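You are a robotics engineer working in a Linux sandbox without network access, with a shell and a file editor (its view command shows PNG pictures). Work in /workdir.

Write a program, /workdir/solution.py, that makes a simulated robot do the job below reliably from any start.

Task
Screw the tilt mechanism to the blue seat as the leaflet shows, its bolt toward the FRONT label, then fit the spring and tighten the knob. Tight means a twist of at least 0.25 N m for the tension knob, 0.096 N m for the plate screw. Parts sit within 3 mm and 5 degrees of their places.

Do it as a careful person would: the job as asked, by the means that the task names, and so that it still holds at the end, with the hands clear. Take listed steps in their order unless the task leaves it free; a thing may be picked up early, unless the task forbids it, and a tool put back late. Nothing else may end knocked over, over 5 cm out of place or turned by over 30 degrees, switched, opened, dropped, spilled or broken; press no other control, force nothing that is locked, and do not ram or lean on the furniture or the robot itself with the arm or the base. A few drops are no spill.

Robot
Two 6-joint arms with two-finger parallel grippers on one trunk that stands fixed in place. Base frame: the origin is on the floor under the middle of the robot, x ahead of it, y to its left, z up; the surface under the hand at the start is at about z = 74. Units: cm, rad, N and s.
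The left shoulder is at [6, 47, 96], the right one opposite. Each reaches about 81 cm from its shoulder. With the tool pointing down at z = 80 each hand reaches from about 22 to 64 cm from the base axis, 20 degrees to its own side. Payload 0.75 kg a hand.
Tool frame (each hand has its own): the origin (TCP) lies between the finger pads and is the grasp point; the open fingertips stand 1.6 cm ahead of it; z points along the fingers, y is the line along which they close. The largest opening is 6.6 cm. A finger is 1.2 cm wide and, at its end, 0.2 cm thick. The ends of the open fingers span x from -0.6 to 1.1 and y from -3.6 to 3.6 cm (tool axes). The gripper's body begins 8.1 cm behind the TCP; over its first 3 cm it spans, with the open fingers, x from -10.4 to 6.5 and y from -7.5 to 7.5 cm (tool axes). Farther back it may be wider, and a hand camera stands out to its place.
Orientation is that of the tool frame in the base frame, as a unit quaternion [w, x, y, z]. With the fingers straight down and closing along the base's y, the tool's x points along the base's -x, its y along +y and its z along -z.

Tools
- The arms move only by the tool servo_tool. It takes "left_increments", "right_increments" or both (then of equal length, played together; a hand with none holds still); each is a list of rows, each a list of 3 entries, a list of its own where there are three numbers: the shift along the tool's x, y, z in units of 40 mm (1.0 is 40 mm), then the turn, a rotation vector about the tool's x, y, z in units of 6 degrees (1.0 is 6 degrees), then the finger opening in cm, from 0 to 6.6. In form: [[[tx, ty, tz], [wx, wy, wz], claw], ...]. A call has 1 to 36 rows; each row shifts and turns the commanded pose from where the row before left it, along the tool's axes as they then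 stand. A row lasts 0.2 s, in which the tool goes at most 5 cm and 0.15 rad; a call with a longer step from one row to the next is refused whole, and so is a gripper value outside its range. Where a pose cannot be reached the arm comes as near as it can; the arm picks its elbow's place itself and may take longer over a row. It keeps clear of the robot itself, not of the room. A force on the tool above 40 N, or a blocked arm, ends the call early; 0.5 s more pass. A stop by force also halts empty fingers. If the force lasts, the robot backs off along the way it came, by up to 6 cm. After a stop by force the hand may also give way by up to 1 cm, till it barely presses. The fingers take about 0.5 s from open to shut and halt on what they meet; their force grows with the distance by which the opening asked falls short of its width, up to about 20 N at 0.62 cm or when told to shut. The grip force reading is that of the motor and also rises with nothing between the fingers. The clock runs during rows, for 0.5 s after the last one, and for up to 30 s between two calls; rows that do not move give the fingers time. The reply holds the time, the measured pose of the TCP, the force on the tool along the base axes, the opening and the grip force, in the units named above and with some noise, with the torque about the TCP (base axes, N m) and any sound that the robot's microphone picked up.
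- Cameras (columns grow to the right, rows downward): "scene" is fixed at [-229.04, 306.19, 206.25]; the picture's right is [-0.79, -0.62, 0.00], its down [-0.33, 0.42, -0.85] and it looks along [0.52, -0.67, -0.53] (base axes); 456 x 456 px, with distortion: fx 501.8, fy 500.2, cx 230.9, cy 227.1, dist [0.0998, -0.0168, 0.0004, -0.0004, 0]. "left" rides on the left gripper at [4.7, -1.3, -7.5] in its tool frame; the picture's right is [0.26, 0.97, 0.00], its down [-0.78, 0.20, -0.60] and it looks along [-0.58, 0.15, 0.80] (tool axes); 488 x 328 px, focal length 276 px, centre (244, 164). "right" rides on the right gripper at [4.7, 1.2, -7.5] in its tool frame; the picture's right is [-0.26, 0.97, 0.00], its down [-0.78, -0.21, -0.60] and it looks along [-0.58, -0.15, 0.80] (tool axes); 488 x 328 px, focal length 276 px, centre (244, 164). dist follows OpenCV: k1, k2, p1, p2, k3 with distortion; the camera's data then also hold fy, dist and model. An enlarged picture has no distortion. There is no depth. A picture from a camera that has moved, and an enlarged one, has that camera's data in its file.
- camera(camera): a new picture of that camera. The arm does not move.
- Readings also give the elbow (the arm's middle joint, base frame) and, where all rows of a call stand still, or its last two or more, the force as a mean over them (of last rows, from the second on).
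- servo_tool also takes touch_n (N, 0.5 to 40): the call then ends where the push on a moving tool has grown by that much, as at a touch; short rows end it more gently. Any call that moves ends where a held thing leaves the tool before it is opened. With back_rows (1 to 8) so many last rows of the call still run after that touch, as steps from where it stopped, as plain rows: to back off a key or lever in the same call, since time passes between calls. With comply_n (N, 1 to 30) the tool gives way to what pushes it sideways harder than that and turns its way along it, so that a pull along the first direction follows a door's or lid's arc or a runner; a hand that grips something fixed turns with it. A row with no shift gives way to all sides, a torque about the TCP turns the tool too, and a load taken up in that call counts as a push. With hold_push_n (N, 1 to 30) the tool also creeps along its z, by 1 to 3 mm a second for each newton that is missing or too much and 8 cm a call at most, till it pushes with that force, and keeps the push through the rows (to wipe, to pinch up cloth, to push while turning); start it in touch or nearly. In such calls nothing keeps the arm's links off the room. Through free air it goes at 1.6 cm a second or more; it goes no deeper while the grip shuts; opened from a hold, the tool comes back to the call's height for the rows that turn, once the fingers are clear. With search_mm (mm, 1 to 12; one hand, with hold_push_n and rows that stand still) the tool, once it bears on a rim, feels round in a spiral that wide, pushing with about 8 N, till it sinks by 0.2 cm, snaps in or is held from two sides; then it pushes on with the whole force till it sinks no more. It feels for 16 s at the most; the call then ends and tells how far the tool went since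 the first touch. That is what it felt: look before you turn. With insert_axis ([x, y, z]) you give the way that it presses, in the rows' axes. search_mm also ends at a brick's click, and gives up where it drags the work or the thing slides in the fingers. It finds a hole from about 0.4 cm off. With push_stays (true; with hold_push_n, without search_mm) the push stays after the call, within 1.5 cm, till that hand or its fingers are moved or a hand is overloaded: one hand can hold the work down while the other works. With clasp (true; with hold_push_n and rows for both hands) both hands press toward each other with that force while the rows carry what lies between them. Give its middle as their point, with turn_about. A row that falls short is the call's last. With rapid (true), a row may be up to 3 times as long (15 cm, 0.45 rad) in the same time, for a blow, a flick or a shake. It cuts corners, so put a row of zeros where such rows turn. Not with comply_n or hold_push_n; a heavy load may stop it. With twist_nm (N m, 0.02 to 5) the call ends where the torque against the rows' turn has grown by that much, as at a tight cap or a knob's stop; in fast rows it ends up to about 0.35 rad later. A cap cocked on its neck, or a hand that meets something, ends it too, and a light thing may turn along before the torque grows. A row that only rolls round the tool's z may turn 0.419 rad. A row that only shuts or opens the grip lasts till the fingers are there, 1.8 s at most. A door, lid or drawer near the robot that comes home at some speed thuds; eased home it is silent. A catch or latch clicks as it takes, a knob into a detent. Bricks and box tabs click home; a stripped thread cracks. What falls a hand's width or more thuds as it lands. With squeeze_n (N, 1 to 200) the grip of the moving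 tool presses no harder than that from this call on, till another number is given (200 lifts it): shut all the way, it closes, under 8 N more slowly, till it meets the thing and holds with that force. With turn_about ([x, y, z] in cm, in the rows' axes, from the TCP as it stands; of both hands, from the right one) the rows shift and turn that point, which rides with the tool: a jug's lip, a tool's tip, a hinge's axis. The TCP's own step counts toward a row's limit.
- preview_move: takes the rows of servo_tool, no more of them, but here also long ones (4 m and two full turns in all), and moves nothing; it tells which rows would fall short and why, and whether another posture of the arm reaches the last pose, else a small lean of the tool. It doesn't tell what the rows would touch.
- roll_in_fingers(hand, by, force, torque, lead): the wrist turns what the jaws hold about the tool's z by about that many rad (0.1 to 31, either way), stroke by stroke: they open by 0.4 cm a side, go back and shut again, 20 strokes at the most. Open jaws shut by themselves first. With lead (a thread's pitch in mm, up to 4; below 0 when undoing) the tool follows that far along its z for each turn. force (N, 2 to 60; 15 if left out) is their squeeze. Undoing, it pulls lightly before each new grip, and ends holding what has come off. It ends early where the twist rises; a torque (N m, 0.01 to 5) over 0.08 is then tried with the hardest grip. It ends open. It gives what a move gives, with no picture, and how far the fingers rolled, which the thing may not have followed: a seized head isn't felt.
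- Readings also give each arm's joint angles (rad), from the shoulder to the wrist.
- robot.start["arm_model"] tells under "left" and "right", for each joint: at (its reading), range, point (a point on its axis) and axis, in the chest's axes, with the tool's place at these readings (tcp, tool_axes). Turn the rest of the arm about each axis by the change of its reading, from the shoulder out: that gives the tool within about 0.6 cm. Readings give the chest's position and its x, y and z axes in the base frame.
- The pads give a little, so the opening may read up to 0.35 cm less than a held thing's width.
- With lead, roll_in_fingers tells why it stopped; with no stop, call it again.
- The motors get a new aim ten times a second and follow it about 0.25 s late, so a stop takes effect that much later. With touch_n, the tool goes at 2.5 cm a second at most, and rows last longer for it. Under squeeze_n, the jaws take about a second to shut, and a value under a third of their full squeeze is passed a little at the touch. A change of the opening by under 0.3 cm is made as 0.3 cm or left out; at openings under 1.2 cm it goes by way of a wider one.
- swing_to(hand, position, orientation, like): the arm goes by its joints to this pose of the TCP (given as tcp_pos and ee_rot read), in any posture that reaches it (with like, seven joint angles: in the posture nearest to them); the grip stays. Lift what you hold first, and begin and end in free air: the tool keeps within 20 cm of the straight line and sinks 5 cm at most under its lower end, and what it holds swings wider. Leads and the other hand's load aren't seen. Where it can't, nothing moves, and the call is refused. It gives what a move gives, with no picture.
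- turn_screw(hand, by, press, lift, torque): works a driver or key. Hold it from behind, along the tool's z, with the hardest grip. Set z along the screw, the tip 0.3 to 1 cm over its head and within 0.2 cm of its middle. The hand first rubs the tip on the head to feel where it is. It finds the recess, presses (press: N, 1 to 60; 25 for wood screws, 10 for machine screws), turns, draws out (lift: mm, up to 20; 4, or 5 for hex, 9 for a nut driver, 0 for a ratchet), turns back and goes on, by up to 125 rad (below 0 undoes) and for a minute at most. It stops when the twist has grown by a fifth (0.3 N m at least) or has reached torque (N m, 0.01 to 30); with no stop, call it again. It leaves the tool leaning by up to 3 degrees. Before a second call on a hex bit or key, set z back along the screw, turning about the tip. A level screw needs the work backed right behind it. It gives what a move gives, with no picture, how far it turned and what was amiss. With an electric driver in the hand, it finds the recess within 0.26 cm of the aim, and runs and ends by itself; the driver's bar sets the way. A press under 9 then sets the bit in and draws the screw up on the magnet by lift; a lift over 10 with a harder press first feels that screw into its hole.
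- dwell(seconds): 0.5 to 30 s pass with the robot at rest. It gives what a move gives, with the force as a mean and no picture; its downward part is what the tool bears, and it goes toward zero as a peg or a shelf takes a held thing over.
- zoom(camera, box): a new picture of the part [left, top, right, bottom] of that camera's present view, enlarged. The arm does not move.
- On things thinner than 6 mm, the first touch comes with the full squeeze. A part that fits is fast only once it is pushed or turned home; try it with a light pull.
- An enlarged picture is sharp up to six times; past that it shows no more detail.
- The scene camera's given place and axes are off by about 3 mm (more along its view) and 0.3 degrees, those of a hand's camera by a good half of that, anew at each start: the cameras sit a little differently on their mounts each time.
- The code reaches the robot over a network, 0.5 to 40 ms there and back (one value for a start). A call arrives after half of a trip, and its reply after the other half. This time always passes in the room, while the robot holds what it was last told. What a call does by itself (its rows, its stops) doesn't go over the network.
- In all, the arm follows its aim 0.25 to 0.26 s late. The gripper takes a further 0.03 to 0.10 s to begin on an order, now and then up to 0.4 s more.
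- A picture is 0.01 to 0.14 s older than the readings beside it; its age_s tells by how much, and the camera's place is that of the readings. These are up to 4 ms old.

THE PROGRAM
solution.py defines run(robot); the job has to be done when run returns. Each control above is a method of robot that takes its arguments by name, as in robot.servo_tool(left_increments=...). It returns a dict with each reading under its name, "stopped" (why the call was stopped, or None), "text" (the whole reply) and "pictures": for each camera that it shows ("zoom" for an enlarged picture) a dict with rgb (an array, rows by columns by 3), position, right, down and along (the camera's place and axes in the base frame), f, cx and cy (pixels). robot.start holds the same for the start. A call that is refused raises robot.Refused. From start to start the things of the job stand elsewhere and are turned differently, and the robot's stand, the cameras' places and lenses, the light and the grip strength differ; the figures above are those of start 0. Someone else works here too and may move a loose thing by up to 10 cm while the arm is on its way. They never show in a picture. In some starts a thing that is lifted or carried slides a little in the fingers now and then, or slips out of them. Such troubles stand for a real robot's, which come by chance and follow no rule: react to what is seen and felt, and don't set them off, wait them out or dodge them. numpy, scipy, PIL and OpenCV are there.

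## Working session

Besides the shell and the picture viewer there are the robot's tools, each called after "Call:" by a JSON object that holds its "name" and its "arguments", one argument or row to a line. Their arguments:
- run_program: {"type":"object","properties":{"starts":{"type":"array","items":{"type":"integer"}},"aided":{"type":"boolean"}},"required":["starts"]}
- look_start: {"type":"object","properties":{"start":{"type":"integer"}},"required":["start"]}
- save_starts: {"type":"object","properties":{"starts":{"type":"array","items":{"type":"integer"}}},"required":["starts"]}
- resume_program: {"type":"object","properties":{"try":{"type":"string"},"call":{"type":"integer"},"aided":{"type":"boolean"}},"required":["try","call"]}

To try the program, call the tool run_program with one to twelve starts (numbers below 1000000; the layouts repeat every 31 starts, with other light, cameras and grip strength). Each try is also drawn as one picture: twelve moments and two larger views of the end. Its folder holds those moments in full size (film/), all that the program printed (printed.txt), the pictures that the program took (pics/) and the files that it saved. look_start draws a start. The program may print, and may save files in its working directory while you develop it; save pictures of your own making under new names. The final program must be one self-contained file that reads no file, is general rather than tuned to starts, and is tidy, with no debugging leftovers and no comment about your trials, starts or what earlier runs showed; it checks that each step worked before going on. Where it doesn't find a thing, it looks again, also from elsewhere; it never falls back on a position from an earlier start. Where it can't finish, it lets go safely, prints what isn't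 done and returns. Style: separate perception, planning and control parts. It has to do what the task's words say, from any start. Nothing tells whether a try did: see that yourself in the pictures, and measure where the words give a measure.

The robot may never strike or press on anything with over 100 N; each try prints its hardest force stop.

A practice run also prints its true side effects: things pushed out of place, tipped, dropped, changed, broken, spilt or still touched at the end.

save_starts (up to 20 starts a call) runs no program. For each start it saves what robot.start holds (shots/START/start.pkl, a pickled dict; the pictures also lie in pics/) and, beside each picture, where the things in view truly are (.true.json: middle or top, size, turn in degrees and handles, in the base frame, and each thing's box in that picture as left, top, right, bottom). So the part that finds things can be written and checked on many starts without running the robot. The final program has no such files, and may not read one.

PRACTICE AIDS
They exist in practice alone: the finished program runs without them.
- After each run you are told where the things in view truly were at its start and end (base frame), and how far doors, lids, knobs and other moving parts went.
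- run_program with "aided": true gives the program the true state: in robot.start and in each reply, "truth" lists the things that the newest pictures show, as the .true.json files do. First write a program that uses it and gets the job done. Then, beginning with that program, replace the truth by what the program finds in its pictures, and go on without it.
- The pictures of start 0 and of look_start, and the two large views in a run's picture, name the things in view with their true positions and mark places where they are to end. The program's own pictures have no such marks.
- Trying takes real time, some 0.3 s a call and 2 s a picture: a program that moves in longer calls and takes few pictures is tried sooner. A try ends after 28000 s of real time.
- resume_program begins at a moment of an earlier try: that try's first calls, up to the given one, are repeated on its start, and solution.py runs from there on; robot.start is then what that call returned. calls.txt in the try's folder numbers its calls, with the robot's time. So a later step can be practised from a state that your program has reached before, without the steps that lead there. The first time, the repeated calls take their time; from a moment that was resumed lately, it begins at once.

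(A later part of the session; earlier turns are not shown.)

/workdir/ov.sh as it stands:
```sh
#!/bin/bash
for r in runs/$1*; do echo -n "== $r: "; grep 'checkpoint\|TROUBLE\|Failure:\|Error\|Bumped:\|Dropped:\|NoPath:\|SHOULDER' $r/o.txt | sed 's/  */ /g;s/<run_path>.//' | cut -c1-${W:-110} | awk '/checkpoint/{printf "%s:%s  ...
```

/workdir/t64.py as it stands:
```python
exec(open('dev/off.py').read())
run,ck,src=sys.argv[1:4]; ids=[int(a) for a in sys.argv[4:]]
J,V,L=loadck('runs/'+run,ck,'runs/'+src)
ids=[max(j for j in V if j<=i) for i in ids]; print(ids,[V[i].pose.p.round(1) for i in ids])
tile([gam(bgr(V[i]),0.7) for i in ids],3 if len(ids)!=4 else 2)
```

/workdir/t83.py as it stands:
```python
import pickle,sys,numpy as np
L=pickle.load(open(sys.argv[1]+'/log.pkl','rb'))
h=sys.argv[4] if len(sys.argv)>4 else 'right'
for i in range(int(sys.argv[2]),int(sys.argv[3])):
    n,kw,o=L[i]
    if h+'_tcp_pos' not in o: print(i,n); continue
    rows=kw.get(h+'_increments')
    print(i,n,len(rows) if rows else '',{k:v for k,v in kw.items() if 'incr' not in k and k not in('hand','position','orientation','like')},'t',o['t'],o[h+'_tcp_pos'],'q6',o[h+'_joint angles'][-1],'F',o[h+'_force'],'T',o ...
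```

Call:
{"name": "run_program", "arguments": {
  "starts": [145,146,147,148,149,150,151,152,153,154,155,156]
}}

```text
start 145: the program ran to its end; ended at 1329 s after 991 calls; force stops 0; side effects: none; picture: runs/109_start145/film.png
truly, at the start (base frame, cm): blue typist seat middle [47.7, 3.7, 76.9], turned -94.0 degrees; tilt mechanism middle [46.6, 40.4, 78.9], turned -85.0 degrees; tension spring middle [51.2, -21.6, 76.0], turned -99.0 degrees; tension knob middle [42.3, -28.3, 76.4], turned -7.0 degrees; electric cross screwdriver middle [63.5, -31.7, 89.9], turned -110.0 degrees; way bar (green end pushed in: it drives in; red: o middle [63.1, -31.5, 84.8], slid to 0.5 (shut -0.5, open 0.5); cross screwdriver middle [66.4, -23.8, 84.1], turned -110.0 degrees; electric cross screwdriver shaft middle [63.6, -31.7, 79.5], turned to 0.0 degrees (shut 0.0, open 360.0); tool block middle [65.0, -27.7, 77.5], turned -110.0 degrees
truly, at the end (base frame, cm): blue typist seat middle [47.6, 3.7, 76.9], turned -94.0 degrees; tilt mechanism middle [52.8, 3.3, 84.7], turned -94.0 degrees; tension knob middle [47.1, -1.8, 87.7], turned -1.0 degrees; electric cross screwdriver middle [63.7, -31.7, 89.9], turned -95.0 degrees; way bar (green end pushed in: it drives in; red: o middle [63.2, -31.6, 84.9], slid to 0.5 (shut -0.5, open 0.5); cross screwdriver middle [66.4, -23.9, 84.1], turned -110.0 degrees; electric cross screwdriver shaft middle [63.6, -31.7, 79.5], turned to -9164.2 degrees (shut 0.0, open 360.0); tool block middle [65.0, -27.7, 77.5], turned -110.0 degrees
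truly, parts that move: way bar (green end pushed in: it drives in; red: o slides from -5 (shut) to 5 (open) mm: 5 at the start, 5 to 5 on the way, 5 at the end; electric cross screwdriver shaft turns from 0 (shut) to 360 (open) degrees: 0 at the start, -9164.2 to 0 on the way, -9164.2 at the end

start 146: the program ran to its end; ended at 1249 s after 881 calls; force stops 0; side effects: none; picture: runs/109_start146/film.png
truly, at the start (base frame, cm): blue typist seat middle [42.8, -1.5, 76.9], turned -96.0 degrees; tilt mechanism middle [48.8, 36.5, 78.9], turned -111.0 degrees; tension spring middle [32.2, -26.6, 76.0], turned -133.0 degrees; tension knob middle [33.2, -36.2, 76.4], turned -166.0 degrees; electric cross screwdriver middle [45.9, -40.2, 89.9], turned -122.0 degrees; way bar (green end pushed in: it drives in; red: o middle [45.5, -40.0, 84.8], slid to 0.5 (shut -0.5, open 0.5); cross screwdriver middle [50.4, -33.2, 84.1], turned -122.0 degrees; screw block middle [25.2, -31.5, 75.0], turned -93.0 degrees; electric cross screwdriver shaft middle [46.0, -40.2, 79.5], turned to 0.0 degrees (shut 0.0, open 360.0); tool block middle [48.2, -36.7, 77.5], turned -122.0 degrees
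truly, at the end (base frame, cm): blue typist seat middle [42.7, -1.5, 76.9], turned -96.0 degrees; tilt mechanism middle [48.0, -2.1, 84.7], turned -96.0 degrees; tension knob middle [42.2, -7.0, 87.7], turned -157.0 degrees; plate screw middle [51.3, 8.2, 79.5], turned -134.0 degrees; electric cross screwdriver middle [46.2, -40.3, 89.9], turned -135.0 degrees; way bar (green end pushed in: it drives in; red: o middle [45.8, -39.9, 84.9], slid to 0.5 (shut -0.5, open 0.5); cross screwdriver middle [50.5, -33.2, 84.1], turned -122.0 degrees; screw block middle [24.8, -31.6, 75.0], turned -93.0 degrees; electric cross screwdriver shaft middle [46.0, -40.2, 79.5], turned to -9176.6 degrees (shut 0.0, open 360.0); tool block middle [48.3, -36.6, 77.5], turned -122.0 degrees
truly, parts that move: way bar (green end pushed in: it drives in; red: o slides from -5 (shut) to 5 (open) mm: 5 at the start, 5 to 5 on the way, 5 at the end; electric cross screwdriver shaft turns from 0 (shut) to 360 (open) degrees: 0 at the start, -9176.6 to 0 on the way, -9176.6 at the end

start 147: the program ran to its end; ended at 1369 s after 970 calls; force stops 0; side effects: none; picture: runs/109_start147/film.png
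truly, at the start (base frame, cm): blue typist seat middle [48.7, 3.2, 76.9], turned -90.0 degrees; tilt mechanism middle [54.5, 40.8, 78.9], turned -94.0 degrees; tension spring middle [41.7, -24.6, 76.0], turned -60.0 degrees; tension knob middle [42.3, -36.6, 76.4], turned 123.0 degrees; screw block middle [30.8, -26.0, 75.0], turned -101.0 degrees; cross screwdriver middle [63.4, -23.9, 84.1], turned -62.0 degrees; electric cross screwdriver middle [67.3, -31.3, 89.9], turned -62.0 degrees; way bar (green end pushed in: it drives in; red: o middle [66.9, -31.6, 84.8], slid to 0.5 (shut -0.5, open 0.5); tool block middle [65.3, -27.5, 77.5], turned -62.0 degrees; electric cross screwdriver shaft middle [67.3, -31.3, 79.5], turned to 0.0 degrees (shut 0.0, open 360.0)
truly, at the end (base frame, cm): blue typist seat middle [48.6, 3.2, 76.9], turned -91.0 degrees; tilt mechanism middle [54.1, 3.1, 84.7], turned -91.0 degrees; tension spring middle [48.7, -2.2, 85.9], turned -47.0 degrees; tension knob middle [48.7, -2.3, 87.7], turned -126.0 degrees; plate screw middle [41.0, -7.2, 79.5], turned 178.0 degrees; screw block middle [30.7, -26.3, 75.0], turned -102.0 degrees; cross screwdriver middle [63.5, -23.9, 84.1], turned -62.0 degrees; electric cross screwdriver middle [67.3, -31.2, 89.9], turned -69.0 degrees; way bar (green end pushed in: it drives in; red: o middle [66.9, -31.4, 84.8], slid to 0.5 (shut -0.5, open 0.5); tool block middle [65.3, -27.6, 77.5], turned -62.0 degrees; electric cross screwdriver shaft middle [67.3, -31.2, 79.5], turned to -9103.5 degrees (shut 0.0, open 360.0)
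truly, parts that move: way bar (green end pushed in: it drives in; red: o slides from -5 (shut) to 5 (open) mm: 5 at the start, 5 to 5 on the way, 5 at the end; electric cross screwdriver shaft turns from 0 (shut) to 360 (open) degrees: 0 at the start, -9103.5 to 0 on the way, -9103.5 at the end

start 148: the program ran to its end; ended at 1379 s after 962 calls; force stops 0; side effects: none; picture: runs/109_start148/film.png
truly, at the start (base frame, cm): blue typist seat middle [47.9, 5.2, 76.9], turned -86.0 degrees; tilt mechanism middle [51.3, 41.7, 78.9], turned -92.0 degrees; tension spring middle [41.0, -24.4, 76.0], turned -107.0 degrees; tension knob middle [39.1, -34.5, 76.4], turned 20.0 degrees; electric cross screwdriver middle [51.7, -34.3, 89.9], turned -106.0 degrees; way bar (green end pushed in: it drives in; red: o middle [51.3, -34.1, 84.8], slid to 0.5 (shut -0.5, open 0.5); cross screwdriver middle [54.1, -26.3, 84.1], turned -106.0 degrees; screw block middle [30.7, -30.4, 75.0], turned -92.0 degrees; tool block middle [53.0, -30.2, 77.5], turned -106.0 degrees
truly, at the end (base frame, cm): blue typist seat middle [47.9, 5.3, 76.9], turned -86.0 degrees; tilt mechanism middle [53.2, 5.7, 84.7], turned -86.0 degrees; tension knob middle [48.3, -0.2, 87.7], turned 130.0 degrees; plate screw middle [54.7, 16.3, 79.5], turned -127.0 degrees; electric cross screwdriver middle [51.7, -34.3, 89.9], turned -106.0 degrees; way bar (green end pushed in: it drives in; red: o middle [51.3, -34.2, 84.8], slid to 0.5 (shut -0.5, open 0.5); cross screwdriver middle [54.2, -26.3, 84.1], turned -106.0 degrees; electric cross screwdriver shaft middle [51.8, -34.3, 79.5], turned to -9084.8 degrees (shut 0.0, open 360.0); screw block middle [30.5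, -30.6, 75.0], turned -92.0 degrees; tool block middle [53.0, -30.2, 77.5], turned -106.0 degrees
truly, parts that move: way bar (green end pushed in: it drives in; red: o slides from -5 (shut) to 5 (open) mm: 5 at the start, 5 to 5 on the way, 5 at the end; electric cross screwdriver shaft turns from 0 (shut) to 360 (open) degrees: 0 at the start, -9084.9 to 0.1 on the way, -9084.8 at the end

start 149: the program ran to its end; ended at 1868 s after 1506 calls; force stops 0; side effects: none; picture: runs/109_start149/film.png
truly, at the start (base frame, cm): blue typist seat middle [57.1, 0.2, 76.9], turned -90.0 degrees; tilt mechanism middle [57.8, 36.0, 78.9], turned -85.0 degrees; tension knob middle [48.7, -38.1, 76.4], turned 103.0 degrees; electric cross screwdriver middle [60.7, -38.0, 89.9], turned -105.0 degrees; way bar (green end pushed in: it drives in; red: o middle [60.3, -37.9, 84.8], slid to 0.5 (shut -0.5, open 0.5); screw block middle [35.4, -27.7, 75.0], turned -81.0 degrees; cross screwdriver middle [63.1, -30.0, 84.1], turned -105.0 degrees; tool block middle [62.0, -34.0, 77.5], turned -105.0 degrees
truly, at the end (base frame, cm): blue typist seat middle [57.0, 0.1, 76.9], turned -90.0 degrees; tilt mechanism middle [62.4, 0.2, 84.7], turned -90.0 degrees; tension knob middle [57.1, -5.3, 87.7], turned -145.0 degrees; plate screw middle [49.5, -10.3, 79.5], turned -165.0 degrees; plate screw middle [64.5, 10.6, 79.5], turned -131.0 degrees; electric cross screwdriver middle [60.9, -38.0, 89.9], turned -113.0 degrees; screw block middle [35.4, -27.8, 75.0], turned -81.0 degrees; way bar (green end pushed in: it drives in; red: o middle [60.4, -37.8, 84.8], slid to 0.5 (shut -0.5, open 0.5); cross screwdriver middle [63.1, -30.0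, 84.1], turned -105.0 degrees; electric cross screwdriver shaft middle [60.9, -38.0, 79.5], turned to -9089.5 degrees (shut 0.0, open 360.0); tool block middle [62.0, -34.0, 77.5], turned -105.0 degrees
truly, parts that move: way bar (green end pushed in: it drives in; red: o slides from -5 (shut) to 5 (open) mm: 5 at the start, 5 to 5 on the way, 5 at the end; electric cross screwdriver shaft turns from 0 (shut) to 360 (open) degrees: 0 at the start, -9089.7 to 0.7 on the way, -9089.5 at the end

start 150: the program ran to its end; ended at 1388 s after 1003 calls; force stops 0; side effects: none; picture: runs/109_start150/film.png
truly, at the start (base frame, cm): blue typist seat middle [47.7, 3.4, 76.9], turned -90.0 degrees; tilt mechanism middle [43.6, 42.2, 78.9], turned -75.0 degrees; tension knob middle [41.3, -33.3, 76.4], turned -97.0 degrees; electric cross screwdriver middle [60.0, -33.7, 89.9], turned -123.0 degrees; way bar (green end pushed in: it drives in; red: o middle [59.6, -33.4, 84.8], slid to 0.5 (shut -0.5, open 0.5); screw block middle [32.7, -29.3, 75.0], turned -80.0 degrees; electric cross screwdriver shaft middle [60.1, -33.7, 79.5], turned to 0.0 degrees (shut 0.0, open 360.0); cross screwdriver middle [64.6, -26.7, 84.1], turned -123.0 degrees; tool block middle [62.4, -30.2, 77.5], turned -123.0 degrees
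truly, at the end (base frame, cm): blue typist seat middle [47.7, 3.4, 76.9], turned -91.0 degrees; tilt mechanism middle [53.0, 3.3, 84.7], turned -91.0 degrees; tension knob middle [47.6, -2.2, 87.7], turned -67.0 degrees; plate screw middle [55.1, -7.1, 79.5], turned 49.0 degrees; plate screw middle [55.4, 13.9, 79.5], turned -115.0 degrees; electric cross screwdriver middle [59.9, -33.9, 89.9], turned -107.0 degrees; way bar (green end pushed in: it drives in; red: o middle [59.5, -33.7, 84.8], slid to 0.5 (shut -0.5, open 0.5); screw block middle [32.4, -29.6, 75.0], turned -81.0 degrees; electric cross screwdriver shaft middle [60.1, -33.8, 79.5], turned to -9161.2 degrees (shut 0.0, open 360.0); cross screwdriver middle [64.6, -26.7, 84.1], turned -123.0 degrees; tool block middle [62.4, -30.2, 77.5], turned -123.0 degrees
truly, parts that move: way bar (green end pushed in: it drives in; red: o slides from -5 (shut) to 5 (open) mm: 5 at the start, 5 to 5 on the way, 5 at the end; electric cross screwdriver shaft turns from 0 (shut) to 360 (open) degrees: 0 at the start, -9161.2 to 0 on the way, -9161.2 at the end

start 151: the program ran to its end; ended at 1592 s after 1211 calls; force stops 0; side effects: none; picture: runs/109_start151/film.png
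truly, at the start (base frame, cm): blue typist seat middle [52.5, 4.2, 76.9], turned -89.0 degrees; tilt mechanism middle [51.3, 40.2, 78.9], turned -100.0 degrees; tension spring middle [38.8, -18.0, 76.0], turned -86.0 degrees; tension knob middle [54.0, -20.3, 76.4], turned -99.0 degrees; plate screw middle [35.6, -25.0, 76.2], turned -74.0 degrees; plate screw middle [36.6, -28.3, 76.2], turned -74.0 degrees; plate screw middle [37.5, -31.7, 76.2], turned -74.0 degrees; plate screw middle [38.5, -35.1, 76.2], turned -74.0 degrees; screw block middle [37.1, -30.0, 75.0], turned -74.0 degrees; electric cross screwdriver middle [64.2, -33.7, 89.9], turned -112.0 degrees; way bar (green end pushed in: it drives in; red: o middle [63.8, -33.5, 84.8], slid to 0.5 (shut -0.5, open 0.5); cross screwdriver middle [67.4, -26.0, 84.1], turned -112.0 degrees
truly, at the end (base frame, cm): blue typist seat middle [52.4, 4.0, 76.9], turned -89.0 degrees; tilt mechanism middle [57.7, 4.1, 84.7], turned -89.0 degrees; tension knob middle [52.5, -1.5, 87.7], turned -100.0 degrees; plate screw middle [45.0, -6.6, 79.5], turned -145.0 degrees; plate screw middle [60.0, -6.4, 79.5], turned 80.0 degrees; screw block middle [36.9, -30.2, 75.0], turned -75.0 degrees; electric cross screwdriver middle [64.3, -33.6, 89.9], turned -105.0 degrees; way bar (green end pushed in: it drives in; red: o middle [63.8, -33.5, 84.8], slid to 0.5 (shut -0.5, open 0.5); cross screwdriver middle [67.4, -26.0, 84.1], turned -112.0 degrees; electric cross screwdriver shaft middle [64.3, -33.7, 79.5], turned to -9070.0 degrees (shut 0.0, open 360.0)
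truly, parts that move: way bar (green end pushed in: it drives in; red: o slides from -5 (shut) to 5 (open) mm: 5 at the start, 5 to 5 on the way, 5 at the end; electric cross screwdriver shaft turns from 0 (shut) to 360 (open) degrees: 0 at the start, -9070 to 0 on the way, -9070 at the end

start 152: the program ran to its end; ended at 1472 s after 1085 calls; force stops 0; side effects: none; picture: runs/109_start152/film.png
truly, at the start (base frame, cm): blue typist seat middle [41.7, 5.9, 76.9], turned -88.0 degrees; tilt mechanism middle [39.3, 39.1, 78.9], turned -93.0 degrees; tension knob middle [38.9, -27.5, 76.4], turned -76.0 degrees; electric cross screwdriver middle [50.4, -29.6, 89.9], turned -78.0 degrees; tool block middle [49.6, -25.4, 77.5], turned -78.0 degrees; screw block middle [26.0, -28.5, 75.0], turned -90.0 degrees; leaflet middle [75.6, 12.6, 87.3], turned -91.0 degrees
truly, at the end (base frame, cm): blue typist seat middle [41.7, 5.9, 76.9], turned -88.0 degrees; tilt mechanism middle [47.1, 6.1, 84.7], turned -88.0 degrees; tension spring middle [42.0, 0.5, 85.9], turned -139.0 degrees; tension knob middle [42.0, 0.4, 87.7], turned -92.0 degrees; plate screw middle [34.5, -4.8, 79.5], turned -166.0 degrees; electric cross screwdriver middle [50.5, -29.3, 89.9], turned -92.0 degrees; cross screwdriver middle [48.8, -21.4, 84.1], turned -78.0 degrees; electric cross screwdriver shaft middle [50.5, -29.5, 79.5], turned to -22506.7 degrees (shut 0.0, open 360.0); tool block middle [49.6, -25.4, 77.5], turned -78.0 degrees; screw block middle [25.9, -28.8, 75.0], turned -90.0 degrees; leaflet middle [75.6, 12.6, 87.3], turned -91.0 degrees
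truly, parts that move: way bar (green end pushed in: it drives in; red: o slides from -5 (shut) to 5 (open) mm: 5 at the start, 5 to 5 on the way, 5 at the end; electric cross screwdriver shaft turns from 0 (shut) to 360 (open) degrees: 0 at the start, -22506.7 to 0.8 on the way, -22506.7 at the end

start 153: the program ran to its end; ended at 1964 s after 1591 calls; force stops 0; side effects: none; picture: runs/109_start153/film.png
truly, at the start (base frame, cm): blue typist seat middle [57.8, 6.2, 76.9], turned -89.0 degrees; tilt mechanism middle [62.6, 42.6, 78.9], turned -94.0 degrees; tension spring middle [48.7, -24.7, 76.0], turned -83.0 degrees; tension knob middle [55.4, -28.6, 76.4], turned 82.0 degrees; plate screw middle [40.5, -29.0, 76.2], turned -101.0 degrees; plate screw middle [39.8, -32.4, 76.2], turned -101.0 degrees; plate screw middle [39.2, -35.8, 76.2], turned -101.0 degrees; screw block middle [40.1, -30.7, 75.0], turned -101.0 degrees; electric cross screwdriver middle [69.7, -29.7, 89.9], turned -112.0 degrees; way bar (green end pushed in: it drives in; red: o middle [69.3, -29.5, 84.8], slid to 0.5 (shut -0.5, open 0.5); cross screwdriver middle [73.0, -22.0, 84.1], turned -112.0 degrees; electric cross screwdriver shaft middle [69.8, -29.7, 79.5], turned to 0.0 degrees (shut 0.0, open 360.0); tool block middle [71.4, -25.8, 77.5], turned -112.0 degrees
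truly, at the end (base frame, cm): blue typist seat middle [57.7, 6.3, 76.9], turned -90.0 degrees; tilt mechanism middle [63.0, 6.3, 84.7], turned -89.0 degrees; tension knob middle [57.8, 0.7, 87.7], turned 158.0 degrees; plate screw middle [65.1, 16.8, 79.5], turned -170.0 degrees; screw block middle [39.9, -30.7, 75.0], turned -101.0 degrees; electric cross screwdriver middle [69.8, -29.5, 89.9], turned -98.0 degrees; way bar (green end pushed in: it drives in; red: o middle [69.4, -29.5, 84.8], slid to 0.5 (shut -0.5, open 0.5); cross screwdriver middle [73.1, -22.0, 84.1], turned -112.0 degrees; electric cross screwdriver shaft middle [70.0, -29.7, 79.5], turned to -9133.2 degrees (shut 0.0, open 360.0); tool block middle [71.6, -25.8, 77.5], turned -112.0 degrees
truly, parts that move: way bar (green end pushed in: it drives in; red: o slides from -5 (shut) to 5 (open) mm: 5 at the start, 5 to 5 on the way, 5 at the end; electric cross screwdriver shaft turns from 0 (shut) to 360 (open) degrees: 0 at the start, -9133.3 to 0.1 on the way, -9133.2 at the end

start 154: the program ran to its end; ended at 1436 s after 1053 calls; force stops 0; side effects: none; picture: runs/109_start154/film.png
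truly, at the start (base frame, cm): blue typist seat middle [48.5, 4.8, 76.9], turned -96.0 degrees; tilt mechanism middle [45.8, 42.6, 78.9], turned -96.0 degrees; tension spring middle [40.2, -22.1, 76.0], turned -112.0 degrees; tension knob middle [45.4, -30.0, 76.4], turned -149.0 degrees; electric cross screwdriver middle [57.8, -36.2, 89.9], turned -81.0 degrees; cross screwdriver middle [56.7, -27.9, 84.1], turned -81.0 degrees; way bar (green end pushed in: it drives in; red: o middle [57.3, -36.3, 84.8], slid to 0.5 (shut -0.5, open 0.5); electric cross screwdriver shaft middle [57.9, -36.2, 79.5], turned to 0.0 degrees (shut 0.0, open 360.0); screw block middle [32.1, -25.8, 75.0], turned -106.0 degrees; tool block middle [57.3, -32.0, 77.5], turned -81.0 degrees
truly, at the end (base frame, cm): blue typist seat middle [48.5, 4.9, 76.9], turned -97.0 degrees; tilt mechanism middle [53.7, 4.3, 84.7], turned -96.0 degrees; tension spring middle [47.9, -0.5, 85.9], turned -90.0 degrees; tension knob middle [47.9, -0.5, 87.7], turned -43.0 degrees; plate screw middle [39.8, -4.6, 79.5], turned 178.0 degrees; electric cross screwdriver middle [57.8, -36.4, 89.9], turned -68.0 degrees; cross screwdriver middle [56.7, -27.9, 84.1], turned -81.0 degrees; way bar (green end pushed in: it drives in; red: o middle [57.4, -36.5, 84.8], slid to 0.5 (shut -0.5, open 0.5); screw block middle [31.9, -26.0, 75.0], turned -106.0 degrees; electric cross screwdriver shaft middle [57.9, -36.2, 79.5], turned to -9376.0 degrees (shut 0.0, open 360.0); tool block middle [57.3, -32.0, 77.5], turned -81.0 degrees
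truly, parts that move: way bar (green end pushed in: it drives in; red: o slides from -5 (shut) to 5 (open) mm: 5 at the start, 5 to 5 on the way, 5 at the end; electric cross screwdriver shaft turns from 0 (shut) to 360 (open) degrees: 0 at the start, -9376.2 to 0 on the way, -9376 at the end

start 155: the program ran to its end; ended at 1616 s after 1206 calls; force stops 0; side effects: none; picture: runs/109_start155/film.png
truly, at the start (base frame, cm): blue typist seat middle [47.0, 3.5, 76.9], turned -90.0 degrees; tilt mechanism middle [47.9, 42.5, 78.9], turned -103.0 degrees; tension spring middle [50.9, -18.2, 76.0], turned -159.0 degrees; tension knob middle [41.6, -31.6, 76.4], turned -64.0 degrees; electric cross screwdriver middle [53.1, -35.9, 89.9], turned -114.0 degrees; way bar (green end pushed in: it drives in; red: o middle [52.7, -35.7, 84.8], slid to 0.5 (shut -0.5, open 0.5); cross screwdriver middle [56.6, -28.3, 84.1], turned -114.0 degrees; screw block middle [32.8, -28.9, 75.0], turned -84.0 degrees; tool block middle [54.9, -32.1, 77.5], turned -114.0 degrees
truly, at the end (base frame, cm): blue typist seat middle [47.0, 3.6, 76.9], turned -91.0 degrees; tilt mechanism middle [52.3, 3.4, 84.7], turned -91.0 degrees; tension knob middle [46.9, -2.0, 87.7], turned -55.0 degrees; plate screw middle [54.7, 13.9, 79.5], turned -120.0 degrees; electric cross screwdriver middle [53.5, -35.8, 89.9], turned -106.0 degrees; way bar (green end pushed in: it drives in; red: o middle [52.9, -35.7, 84.9], slid to 0.5 (shut -0.5, open 0.5); cross screwdriver middle [56.6, -28.3, 84.1], turned -113.0 degrees; screw block middle [32.7, -29.2, 75.0], turned -85.0 degrees; electric cross screwdriver shaft middle [53.3, -35.9, 79.5], turned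 to -9166.6 degrees (shut 0.0, open 360.0); tool block middle [55.0, -32.1, 77.5], turned -113.0 degrees
truly, parts that move: way bar (green end pushed in: it drives in; red: o slides from -5 (shut) to 5 (open) mm: 5 at the start, 5 to 5 on the way, 5 at the end; electric cross screwdriver shaft turns from 0 (shut) to 360 (open) degrees: 0 at the start, -9166.7 to 0 on the way, -9166.6 at the end

start 156: the program ran to its end; ended at 2325 s after 1851 calls; force stops 0; side effects: none; picture: runs/109_start156/film.png
truly, at the start (base frame, cm): blue typist seat middle [60.9, 6.3, 76.9], turned -92.0 degrees; tilt mechanism middle [54.2, 43.3, 78.9], turned -78.0 degrees; tension spring middle [52.6, -24.7, 76.0], turned -123.0 degrees; tension knob middle [51.4, -33.5, 76.4], turned -80.0 degrees; plate screw middle [41.3, -18.5, 76.2], turned -80.0 degrees; plate screw middle [41.9, -21.9, 76.2], turned -80.0 degrees; plate screw middle [42.5, -25.4, 76.2], turned -80.0 degrees; plate screw middle [43.1, -28.8, 76.2], turned -80.0 degrees; screw block middle [42.2, -23.7, 75.0], turned -80.0 degrees; cross screwdriver middle [61.9, -27.0, 84.1], turned -79.0 degrees; electric cross screwdriver middle [63.4, -35.3, 89.9], turned -79.0 degrees; way bar (green end pushed in: it drives in; red: o middle [62.9, -35.3, 84.8], slid to 0.5 (shut -0.5, open 0.5); electric cross screwdriver shaft middle [63.4, -35.2, 79.5], turned to 0.0 degrees (shut 0.0, open 360.0); tool block middle [62.7, -31.1, 77.5], turned -79.0 degrees
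truly, at the end (base frame, cm): blue typist seat middle [61.6, 7.4, 76.9], turned -92.0 degrees; tilt mechanism middle [66.9, 7.3, 84.7], turned -92.0 degrees; tension spring middle [61.3, 2.0, 85.9], turned -23.0 degrees; tension knob middle [61.4, 2.0, 87.7], turned 19.0 degrees; plate screw middle [69.4, 17.6, 79.5], turned -25.0 degrees; screw block middle [42.1, -23.7, 75.0], turned -81.0 degrees; cross screwdriver middle [61.9, -27.0, 84.1], turned -79.0 degrees; electric cross screwdriver middle [63.7, -35.0, 89.9], turned -63.0 degrees; way bar (green end pushed in: it drives in; red: o middle [63.2, -35.3, 84.9], slid to 0.5 (shut -0.5, open 0.5); electric cross screwdriver shaft middle [63.5, -35.2, 79.5], turned to -15205.6 degrees (shut 0.0, open 360.0); tool block middle [62.7, -31.1, 77.5], turned -79.0 degrees
truly, parts that move: way bar (green end pushed in: it drives in; red: o slides from -5 (shut) to 5 (open) mm: 5 at the start, 5 to 5 on the way, 5 at the end; electric cross screwdriver shaft turns from 0 (shut) to 360 (open) degrees: 0 at the start, -15205.7 to 0 on the way, -15205.6 at the end
knob Failure('the tension knob that fell was not found')
```

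```bash
cd /workdir; ./ov.sh 109; grep -c 'STICKS\|FOLLOW' runs/109*/o.txt; awk '/checkpoint spring/{f=1} f' runs/109_start156/o.txt | grep -v 'part\|turned\|fallen' | cut -c1-170 | head -90
```

```text
== runs/109_start145: cal:111 mech:203 right:224 screws:427 driver:711 spring:769 knob:820 tight:981 
== runs/109_start146: cal:102 mech:187 right:207 screws:395 driver:630 spring:690 knob:744 tight:875 
== runs/109_start147: cal:108 mech:158 right:221 screws:416 driver:695 spring:754 knob:807 tight:964 
== runs/109_start148: cal:107 mech:165 right:193 screws:397 driver:683 spring:745 knob:799 tight:957 
== runs/109_start149: cal:98 mech:591 right:615 screws:861 driver:1166 spring:1230 knob:1288 tight:1500 
== runs/109_start150: cal:103 mech:202 right:229 screws:429 driver:721 spring:780 knob:840 tight:998 
== runs/109_start151: cal:105 mech:286 right:351 screws:587 driver:874 spring:935 knob:987 tight:1202 
== runs/109_start152: cal:100 mech:190 right:211 screws:426 driver:804 spring:864 knob:921 tight:1078 
== runs/109_start153: cal:113 mech:691 right:712 screws:970 driver:1260 spring:1319 knob:1373 tight:1585 
== runs/109_start154: cal:105 mech:215 right:238 screws:485 driver:773 spring:836 knob:888 tight:1047 
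== runs/109_start155: cal:99 mech:403 right:427 screws:625 driver:925 spring:990 knob:1041 tight:1201 
== runs/109_start156: cal:97 mech:468 right:494 screws:753 driver:1082 spring:1220 
   Failure: the tension knob that fell was not found knob:1593 tight:1845 
runs/109_start145/o.txt:0
runs/109_start146/o.txt:0
runs/109_start147/o.txt:0
runs/109_start148/o.txt:0
runs/109_start149/o.txt:0
runs/109_start150/o.txt:0
runs/109_start151/o.txt:0
runs/109_start152/o.txt:0
runs/109_start153/o.txt:0
runs/109_start154/o.txt:0
runs/109_start155/o.txt:0
runs/109_start156/o.txt:0
#1220 checkpoint spring call 1220 t 1307.6 cpu 84
#1228 carry right 2.468247295982839 (52, 0) None
#1234       stands 0.80
#1242 gap 5.25 [ 0.006 -0.048 -0.069] (52, 0) [ 0.469 -0.633 -0.616]
#1246 travel True [array([ 52., -33.,  81.]), array([ 52., -33., 100.]), array([ 60., -24., 100.]), array([61.,  1., 95.])]
#1261    lowered [0.203 0.344 0.95 ]
#1273       knob 0.11 [0.387 0.997 0.428]
#1307 likely 0.53 [56.103  0.728 79.8  ]
#1318 examine tension knob [56.103  0.728 79.8  ] 0.29 (array([61.115, -2.012, 82.48 ]), array([-0.052,  0.999,  0.   ]))
#1318 likely 0.49 [62.183 -3.912 79.8  ]
#1330 examine tension knob [62.183 -3.912 79.8  ] 0.21 (array([58.093,  0.879, 82.48 ]), array([ 0.99 , -0.139,  0.   ]))
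#1330 likely 0.46 [64.663  5.048 79.8  ]
#1341 examine tension knob [64.663  5.048 79.8  ] 0.25 (array([58.93 ,  2.267, 86.48 ]), array([0.996, 0.087, 0.   ]))
#1341 likely 0.42 [60.743  5.128 83.8  ]
#1355 examine tension knob [60.743  5.128 83.8  ] 0.2 (array([63.826,  2.345, 86.48 ]), array([-0.999,  0.052,  0.   ]))
#1355 likely 0.35 [67.303 -7.272 79.8  ]
#1366 examine tension knob [67.303 -7.272 79.8  ] 0.23 (array([63.154, -5.626, 82.48 ]), array([0.122, 0.993, 0.   ]))
#1433 likely 0.42 [57.103 -4.032 79.8  ]
#1443 examine tension knob [57.103 -4.032 79.8  ] 0.18 (array([60.018, -2.082, 82.48 ]), array([0.5  , 0.866, 0.   ]))
#1443 likely 0.37 [57.903  7.568 83.8  ]
#1453 examine tension knob [57.903  7.568 83.8  ] 0.18 (array([61.589,  8.682, 80.08 ]), array([0., 0., 1.]))
#1453 likely 0.35 [63.423 10.048 83.8  ]
#1462 examine tension knob [63.423 10.048 83.8  ] 0.21 (array([59.505, 11.586, 82.76 ]), array([ 0.454, -0.891,  0.   ]))
#1462 likely 0.33 [65.983 14.128 79.8  ]
#1474 examine tension knob [65.983 14.128 79.8  ] 0.2 (array([68.557,  8.558, 82.76 ]), array([0.035, 0.999, 0.   ]))
#1533 likely 0.32 [68.063 10.528 79.8  ]
#1546 examine tension knob [68.063 10.528 79.8  ] 0.18 (array([67.316, 12.999, 82.48 ]), array([-0.438,  0.899,  0.   ]))
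#1546 likely 0.31 [ 60.223 -10.912  79.8  ]
#1556 examine tension knob [ 60.223 -10.912  79.8  ] 0.2 (array([ 61.511, -11.339,  76.68 ]), array([0.035, 0.999, 0.   ]))
#1556 likely 0.3 [53.943 -9.192 79.8  ]
#1566 examine tension knob [53.943 -9.192 79.8  ] 0.2 (array([ 50.832, -10.93 ,  82.48 ]), array([0.225, 0.974, 0.   ]))
#1566 likely 0.29 [ 70.943 -13.072  74.   ]
#1576 examine tension knob [ 70.943 -13.072  74.   ] 0.28 (array([ 67.942, -11.185,  76.68 ]), array([-0.035,  0.999,  0.   ]))
#1576 STEPFAIL Traceback (most recent call last):
  File "solution.py", line 3237, in upto
    for f in fs: f()
                 ~^^
  File "solution.py", line 3229, in <lambda>
    return (('cal',lambda:print(J.calibrate().round(2),J.seat.p)),('mech',MechanismStep(J).run),('right',J.survey_tools),('screws',S.run),('driver',lambda:(J.__dict__.get
                                                                                                                                                                          
  File "solution.py", line 3081, in fit
    place = self.salvage.find(kind, bench.lost, [bench.places[Knob if kind is Spring else Spring].p])
  File "solution.py", line 2095, in find
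    raise Failure(f"the {kind.NAME} that fell was not found")
<run_path>.Failure: the tension knob that fell was not found

#1592       knob 0.64 [-0.028 -0.025 -0.022]
#1593 checkpoint knob call 1593 t 1699.2 cpu 179
#1593 stroke right 13 [ 0.554  1.137  0.516  0.836  0.856 -0.976] [ 0.829  1.132  0.524 -0.716  0.85   1.06 ] [ 0.265  0.775 -0.574]
#1844       knob 0.49 [0.704 1.014 0.054]
#1845 checkpoint tight call 1845 t 2316.5 cpu 182
#1850 real 2355 s, 1851 calls
```

```bash
cd /workdir && grep -n "def find_knob_on_bolt" -B14 -A16 src/30_perception.py; python t83.py runs/109_start156 1261 1275 right | cut -c1-150; python t64.py 109_start156 spring 109_start156 1269 1271 1273 1586 1589 1592; grep -h ' knob 0' runs/10[79]*/o.txt | awk '{printf "%s ", $3}'
```

```text
76-def find_bolt(view, centre, half):
77-    """The middle of the bolt's end; None if it does not show."""
78-    score, pose = search([view], Mechanism.BOLT_END, centre, half, 0.02)[0]
79-    dbg('      bolt %.2f' % score, pose.p - centre)
80-    return pose.p if score > 0.45 else None
81-
82-
83-def find_spring_on_bolt(views, spot):
84-    """The foot of the spring if it stands round the bolt at a spot, else None."""
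85-    score, pose = search(views, Spring.RING, spot, 0.9, 0.06)[0] if views else (0.0, None)
86-    dbg('      ring %.2f' % score)
87-    return pose.p if score > 0.55 else None
88-
89-
90:def find_knob_on_bolt(views, spot):
91-    """The foot of the knob if it sits on the bolt near a spot, else None."""
92-    if len(views) < 2:
93-        return None
94-    guesses = [Pose(spot), search(views, Knob.EDGES, spot, 1.5, Knob.STEP, needed=0.3)[0][1]]
95-    fits = [fit_outlines(views, Knob.EDGES, guess, 0.6, "xyz", 0.3) for guess in guesses]
96-    pose, share = max(fits, key=lambda fit: fit[1])
97-    dbg('      knob %.2f' % share, pose and pose.p - spot)
98-    return pose.p if share > 0.25 and norm((pose.p - spot)[:2]) < 2.2 else None
99-
100-
101-def find_mouth(view, centre, half):
102-    """The middle of the driver's empty hole in the tool block; None if it does not show."""
103-    score, pose = search([view], ToolBlock.MOUTH, centre, half, 0.03)[0]
104-    dbg('      mouth %.2f' % score, pose.p - centre)
105-    return pose.p if score > 0.6 else None
106-
1261 swing_to  {} t 1357.7 [61.77, 0.11, 89.85] q6 0.035 F [0.7, -0.5, 8.0] T [-0.11, 0.07, 0.01] gap 5.25 21.6  []
1262 swing_to  {} t 1358.5 [61.76, 0.11, 89.84] q6 0.031 F [-2.7, -1.8, -0.5] T [0.03, -0.09, -0.03] gap 5.25 21.2  []
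1263 servo_tool 3 {} t 1359.8 [61.75, 0.13, 89.9] q6 0.03 F [0.3, 1.1, -0.5] T [-0.07, 0.07, 0.01] gap 6.55 0.1  []
1264 servo_tool 7 {} t 1361.8 [61.73, 0.21, 96.53] q6 0.04 F [0.3, 1.0, -1.9] T [0.07, -0.13, 0.0] gap 6.55 0.1  []
1265 swing_to  {} t 1364.0 [58.15, -10.02, 100.2] q6 0.698 F [6.7, 2.7, -1.0] T [-0.04, -0.06, -0.09] gap 6.55 0.1  []
1266 dwell  {'seconds': 0.5} t 1365.0 [58.1, -9.98, 100.25] q6 0.695 F [8.0, 3.5, 0.7] T [-0.03, -0.05, -0.07] gap 6.55 0.0  []
1267 zoom
1268 swing_to  {} t 1366.5 [43.22, 4.75, 99.64] q6 1.503 F [5.7, 6.3, 1.0] T [-0.02, 0.09, 0.01] gap 6.55 0.0  []
1269 dwell  {'seconds': 0.5} t 1367.6 [43.27, 4.68, 99.62] q6 1.503 F [5.9, 5.7, 0.5] T [-0.05, 0.11, 0.03] gap 6.55 0.2  []
1270 zoom
1271 swing_to  {} t 1368.9 [55.11, -4.12, 103.42] q6 2.274 F [5.3, 4.6, -0.1] T [-0.03, 0.05, 0.03] gap 6.55 0.1  []
1272 dwell  {'seconds': 0.5} t 1370.0 [55.11, -4.13, 103.44] q6 2.276 F [4.7, 3.0, 0.9] T [0.0, 0.02, 0.0] gap 6.55 0.1  []
1273 zoom
1274 swing_to  {} t 1371.9 [54.86, -2.4, 100.6] q6 2.107 F [-5.7, -4.7, -2.1] T [0.03, -0.06, -0.07] gap 6.55 0.0  []
[1267, 1270, 1273, 1584, 1588, 1592] [array([ 54.9, -13.8, 106. ]), array([ 39.4,   4.3, 107.4]), array([ 51.9,  -3.2, 112.1]), array([ 49.4,  16. , 110.4]), array([ 50.4,   0.4, 105. ]), array([ 63.5,  13.6, 104.1])]
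0.58 0.67 0.56 0.67 0.58 0.52 0.76 0.52 0.50 0.52 0.70 0.60 0.31 0.33 0.73 0.54 0.58 0.66 0.67 0.62 0.67 0.50 0.58 0.52 0.62 0.78 0.67 0.62 0.55 0.51 0.59 0.51 0.57 0.61 0.69 0.75 0.67 0.80 0.48 0.53 0.65 0.51 0.47 0.53 0.11 0.64 0.49 
```

View /workdir/m1.png

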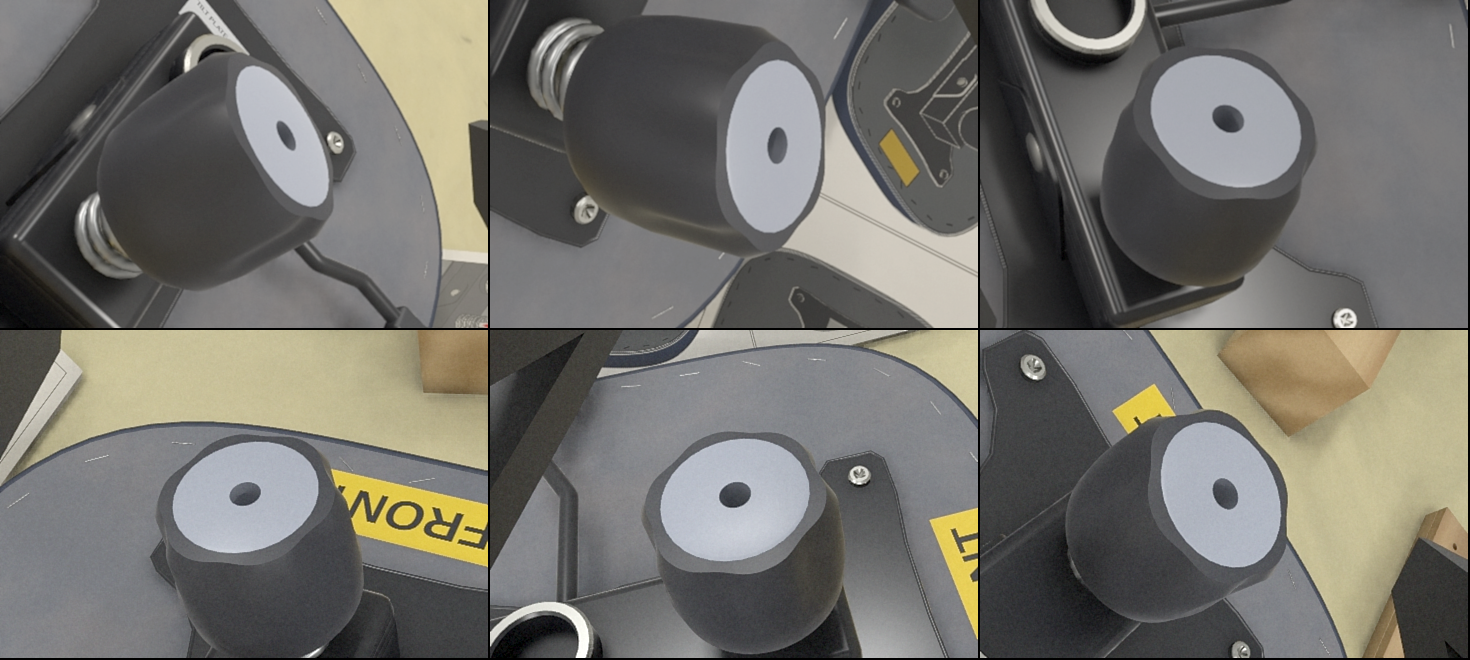

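```bash
cd /workdir && cat src/25_parts.py | sed -n 1,177p | grep -n "class Knob" -A24; grep -n "BOLT" src/25_parts.py; for r in runs/10[3-9]_start*; do awk '/checkpoint spring/{f=1} /checkpoint knob/{f=0} f' $r/o.txt | grep 'lowered\| knob 0\|gap' | sed 's/  */ /g' | tr '\n' ' ' | cut -c1-200; echo " ${r:5}"; done; python t83.py runs/109_start156 1242 1262 right | cut -c1-150
```

```text
109:class Knob:
110-    NAME, STEP, PERIOD, SCORE, SHARE = "tension knob", 0.15, 0, 0.55, 0.5
111-    HEIGHT, GRIP, SEATED = 4.8, 3.4, Seat.TOP + 6.25
112-    EDGES = [Outline.circle([0, 0, HEIGHT], 2.08), Outline.circle([0, 0, HEIGHT], 0.42, -1, count=24)]
113-    PROFILE = [(0, 2.25), (0.8, 2.68), (4.2, 2.65), (HEIGHT, 2.35)]
114-    LOOK, SIZE, TILTS = Contour(PROFILE, [(0, 1.72, -1), (HEIGHT, 2.08, 1)]), 6.0, (0, 90, 180)
115-    BOXES = [((-2.6, -2.6, 0), (2.6, 2.6, HEIGHT))]
116-    SPHERES = [(0, 0, 2.4, 3.3)]
117-    OPENING, WIDTHS, NEAR = 6.6, (4.3, 5.5), 5.2
118-    TRAVEL = 0.75
119-
120-    @classmethod
121-    def grasp(cls, place, R):
122-        return Pose(place(cls.GRIP * UP), R)
123-
124-
125-class ToolBlock:
126-    """Frame: x toward the electric driver's hole."""
127-
128-    NAME, STEP, PERIOD, SCORE, SHARE = "tool block", 0.3, math.pi, 0.2, 0.3
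129-    EDGES = [Outline.rectangle((-9.5, -3.5), (9.5, 3.5), 7.0, shade=redness, depth=7.0, spacing=0.4)]
130-    TOP, HOLE = TABLE + 7.0, np.array([4.2, 0.0, 0.6])
131-    MOUTH = [Outline.circle([0, 0, 0], 0.6, -1, count=80)]
132-    BOXES = [((-9.5, -3.5, 0), (9.5, 3.5, 7.0)), ((-6.0, -1.8, 0), (-2.4, 1.8, 19.7))]
133-    TOOLS = (-7, -3, 0), (7, 3, 23)   # holds the driver in either hole
43:    BOLT = np.array([5.5, 0.0, 9.76])
44:    BOLT_END = [Outline.circle([0, 0, 0], 0.3, count=70, glossy=True), Outline.circle([0, 0, -0.2], 0.4, glossy=True)]
#1174 gap 5.25 [-0.115 -0.104 -0.161] (52, 0) [ 0.19 -0.765 -0.616] #1196 lowered [0.196 0.186 0.847] #1208 knob 0.49 [-0.048 -0.061 0.026] 
 103_start126
 104_start130
 105_start128
 106_start124
#948 gap 5.19 [-0.057 0.02 -0.088] (27, 0) [ 0.062 -0.45 -0.891] #969 lowered [ 0.037 0. -0.041] #981 knob 0.58 [-0.018 -0.001 -0.014] 
 107_start133
#855 gap 5.16 [-0.001 -0.071 -0.076] (27, 0) [ 0.045 -0.452 -0.891] #874 lowered [0.135 0.043 0.762] #886 knob 0.56 [0.023 0.014 0.048] 
 107_start134
#771 gap 5.21 [ 0.054 -0.057 -0.078] (0, 0) [ 0. -0. -1.] #790 lowered [0.04 0.011 0.027] #802 knob 0.58 [-0.023 -0. 0.071] 
 107_start135
#852 gap 5.24 [ 0.143 -0.055 -0.039] (15, 0) [ 0.259 -0.006 -0.966] #870 lowered [0.125 0.107 0.709] #882 knob 0.76 [-0.051 0.006 -0.013] 
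 107_start136
#841 gap 5.32 [-0.002 0.019 -0.031] (27, 0) [ 0.012 -0.454 -0.891] #862 lowered [ 0.077 0.025 -0.071] #875 knob 0.50 [-0.021 0.012 0.097] 
 107_start137
#786 gap 5.34 [ 0.016 -0.07 -0.008] (27, 0) [ 0.072 -0.448 -0.891] #805 lowered [0.159 0.024 0.769] #817 knob 0.70 [ 0.012 -0.014 0.033] 
 107_start138
#963 gap 5.34 [-0.059 -0.015 -0.089] (27, 0) [ 0.058 -0.45 -0.891] #982 lowered [ 0. 0.12 -0.035] #994 knob 0.31 [-0.051 0.093 -0.03 ] 
 107_start139
#827 gap 5.33 [-0.016 -0.03 -0.041] (15, 0) [ 0.048 -0.254 -0.966] #846 lowered [ 0.092 0.074 -0.04 ] #859 knob 0.73 [0.01 0.024 0.042] 
 107_start140
#903 gap 5.18 [-0.068 -0.074 0.001] (27, 0) [ 0.036 -0.453 -0.891] #926 lowered [ 0.041 0.022 -0.061] #939 knob 0.58 [ 0.041 -0.041 0.032] 
 107_start141
#855 gap 5.18 [-0.026 0.011 -0.099] (27, 0) [-0.169 -0.421 -0.891] #877 lowered [ 0.077 0.063 -0.016] #889 knob 0.67 [-0.037 0.017 0.011] 
 107_start142
 107_start143
#838 gap 5.24 [ 0.118 0.148 -0.002] (15, 0) [ 0.192 0.173 -0.966] #860 lowered [0.14 0.07 0.715] #873 knob 0.67 [0.008 0.03 0.003] 
 107_start144
#1966 gap 5.17 [0.157 0.188 0.03 ] (38, 0) [ 0.565 -0.245 -0.788] #1986 lowered [0.069 0.067 0.78 ] #1998 knob 0.57 [ 0.012 0.054 -0.015] 
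 108_start143
#789 gap 5.3 [ 0.107 0.027 -0.023] (15, 0) [ 0.231 0.116 -0.966] #807 lowered [0.049 0.05 0.749] #819 knob 0.58 [ 0.025 0.033 -0.039] 
 109_start145
#708 gap 5.32 [-0.049 0.059 -0.03 ] (0, 0) [-0. -0. -1.] #730 lowered [ 0.019 0.064 -0.021] #743 knob 0.62 [-0.001 0.07 -0.024] 
 109_start146
#775 gap 5.3 [-0.045 0.025 -0.12 ] (27, 0) [ 0.047 -0.452 -0.891] #794 lowered [ 0.054 -0.012 -0.006] #806 knob 0.67 [ 0.021 -0.021 0.019] 
 109_start147
#766 gap 5.25 [-0.003 -0.069 -0.195] (27, 0) [ 0.084 -0.446 -0.891] #786 lowered [0.213 0.109 0.836] #798 knob 0.55 [-0.024 -0.053 0.018] 
 109_start148
#1253 gap 5.21 [-0.076 0.015 -0.076] (27, 0) [ 0.013 -0.454 -0.891] #1274 lowered [ 0.086 0.014 -0.015] #1287 knob 0.59 [ 0.017 -0.007 -0.028] 
 109_start149
#804 gap 5.32 [0.163 0.091 0.026] (15, 0) [ 0.258 -0.017 -0.966] #826 lowered [0.088 0.083 0.839] #839 knob 0.57 [0.018 0.029 0.019] 
 109_start150
#954 gap 5.22 [0.168 0.213 0.022] (27, 0) [ 0.396 0.223 -0.891] #973 lowered [ 0.029 0.032 -0.058] #986 knob 0.69 [-0.042 0.033 0.024] 
 109_start151
#887 gap 5.21 [ 0.135 0.178 -0.035] (15, 0) [ 0.142 0.216 -0.966] #908 lowered [0.053 0.023 0.723] #920 knob 0.67 [-0.013 -0.043 -0.012] 
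 109_start152
#1338 gap 5.19 [ 0.143 0.107 -0.028] (43, 0) [ 0.445 -0.517 -0.731] #1358 lowered [0.123 0.158 0.816] #1372 knob 0.48 [-0.013 0.019 0.043] 
 109_start153
#856 gap 5.2 [-0. 0.004 0.086] (27, 0) [ 0.106 -0.441 -0.891] #874 lowered [0.076 0.133 0.782] #887 knob 0.65 [ 0.008 -0.018 -0.008] 
 109_start154
#1009 gap 5.32 [ 0.106 0.047 -0.02 ] (15, 0) [ 0.236 0.105 -0.966] #1027 lowered [0.005 0.141 0.807] #1040 knob 0.47 [-0.063 0.001 0.07 ] 
 109_start155
#1242 gap 5.25 [ 0.006 -0.048 -0.069] (52, 0) [ 0.469 -0.633 -0.616] #1261 lowered [0.203 0.344 0.95 ] #1273 knob 0.11 [0.387 0.997 0.428] #1592 knob 0.64 [-0.028 -0.025 -0.022] 
 109_start156
1242 servo_tool 3 {} t 1333.1 [51.42, -35.19, 77.37] q6 2.342 F [-0.2, 2.0, 3.2] T [-0.11, 0.14, -0.1] gap 5.25 21.1  []
1243 swing_to  {} t 1333.9 [51.3, -35.22, 77.49] q6 2.334 F [3.3, 2.0, -3.7] T [0.04, -0.05, 0.08] gap 5.25 21.3  []
1244 swing_to  {} t 1334.6 [51.31, -35.22, 78.04] q6 2.325 F [3.1, 1.4, -3.0] T [0.09, 0.0, 0.11] gap 5.25 20.6  []
1245 swing_to  {} t 1335.4 [51.24, -35.26, 78.61] q6 2.316 F [3.7, 1.8, -3.7] T [0.06, -0.02, 0.09] gap 5.25 21.0  []
1246 swing_to  {} t 1336.2 [51.1, -35.29, 80.48] q6 2.278 F [3.4, 1.5, -3.2] T [0.07, -0.03, 0.12] gap 5.25 20.8  []
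1247 servo_tool 15 {} t 1340.1 [50.79, -35.07, 99.22] q6 1.847 F [1.5, 0.0, -2.3] T [0.01, -0.1, 0.09] gap 5.25 20.5  []
1248 servo_tool 12 {} t 1343.0 [59.05, -25.33, 98.73] q6 1.487 F [-4.1, -3.4, -1.9] T [-0.05, 0.04, -0.07] gap 5.25 20.4  []
1249 servo_tool 24 {} t 1348.4 [61.47, -0.13, 94.33] q6 0.031 F [-6.7, -5.4, -1.0] T [0.02, -0.13, 0.01] gap 5.25 20.8  []
1250 swing_to  {} t 1349.2 [62.11, -0.95, 94.84] q6 0.049 F [4.7, 2.5, -2.0] T [-0.01, 0.08, 0.03] gap 5.25 20.5  []
1251 swing_to  {} t 1350.0 [61.42, -0.05, 93.54] q6 0.033 F [0.9, 1.5, 0.6] T [-0.06, 0.0, -0.02] gap 5.25 21.6  []
1252 swing_to  {} t 1350.8 [62.23, -1.05, 94.73] q6 0.047 F [2.2, 1.2, -3.3] T [0.07, -0.02, 0.0] gap 5.25 20.7  []
1253 swing_to  {} t 1351.6 [61.51, -0.13, 93.59] q6 0.033 F [-0.1, 0.8, 1.1] T [-0.08, 0.0, 0.0] gap 5.25 21.1  []
1254 swing_to  {} t 1352.4 [61.54, -0.17, 92.53] q6 0.045 F [0.5, 1.6, 1.2] T [-0.01, 0.1, 0.01] gap 5.25 20.9  []
1255 swing_to  {} t 1353.1 [61.48, -0.08, 92.1] q6 0.038 F [1.2, 1.3, 0.7] T [-0.08, 0.06, 0.07] gap 5.25 21.0  []
1256 swing_to  {} t 1353.9 [61.51, -0.06, 91.52] q6 0.038 F [1.0, 0.6, 0.5] T [-0.1, 0.07, 0.01] gap 5.25 21.3  []
1257 swing_to  {} t 1354.7 [61.44, -0.08, 90.73] q6 0.033 F [-0.9, -0.8, 0.6] T [-0.06, 0.05, 0.03] gap 5.25 20.5  []
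1258 swing_to  {} t 1355.4 [61.5, -0.05, 90.29] q6 0.031 F [1.4, 0.8, 0.8] T [-0.06, 0.06, 0.02] gap 5.25 21.1  []
1259 swing_to  {} t 1356.2 [61.51, -0.01, 89.87] q6 0.026 F [1.9, 0.8, 2.5] T [-0.11, 0.08, 0.03] gap 5.25 20.7  []
1260 swing_to  {} t 1357.0 [61.64, 0.06, 89.85] q6 0.035 F [-2.7, -0.9, 5.0] T [-0.06, 0.08, 0.0] gap 5.25 21.2  []
1261 swing_to  {} t 1357.7 [61.77, 0.11, 89.85] q6 0.035 F [0.7, -0.5, 8.0] T [-0.11, 0.07, 0.01] gap 5.25 21.6  []
```

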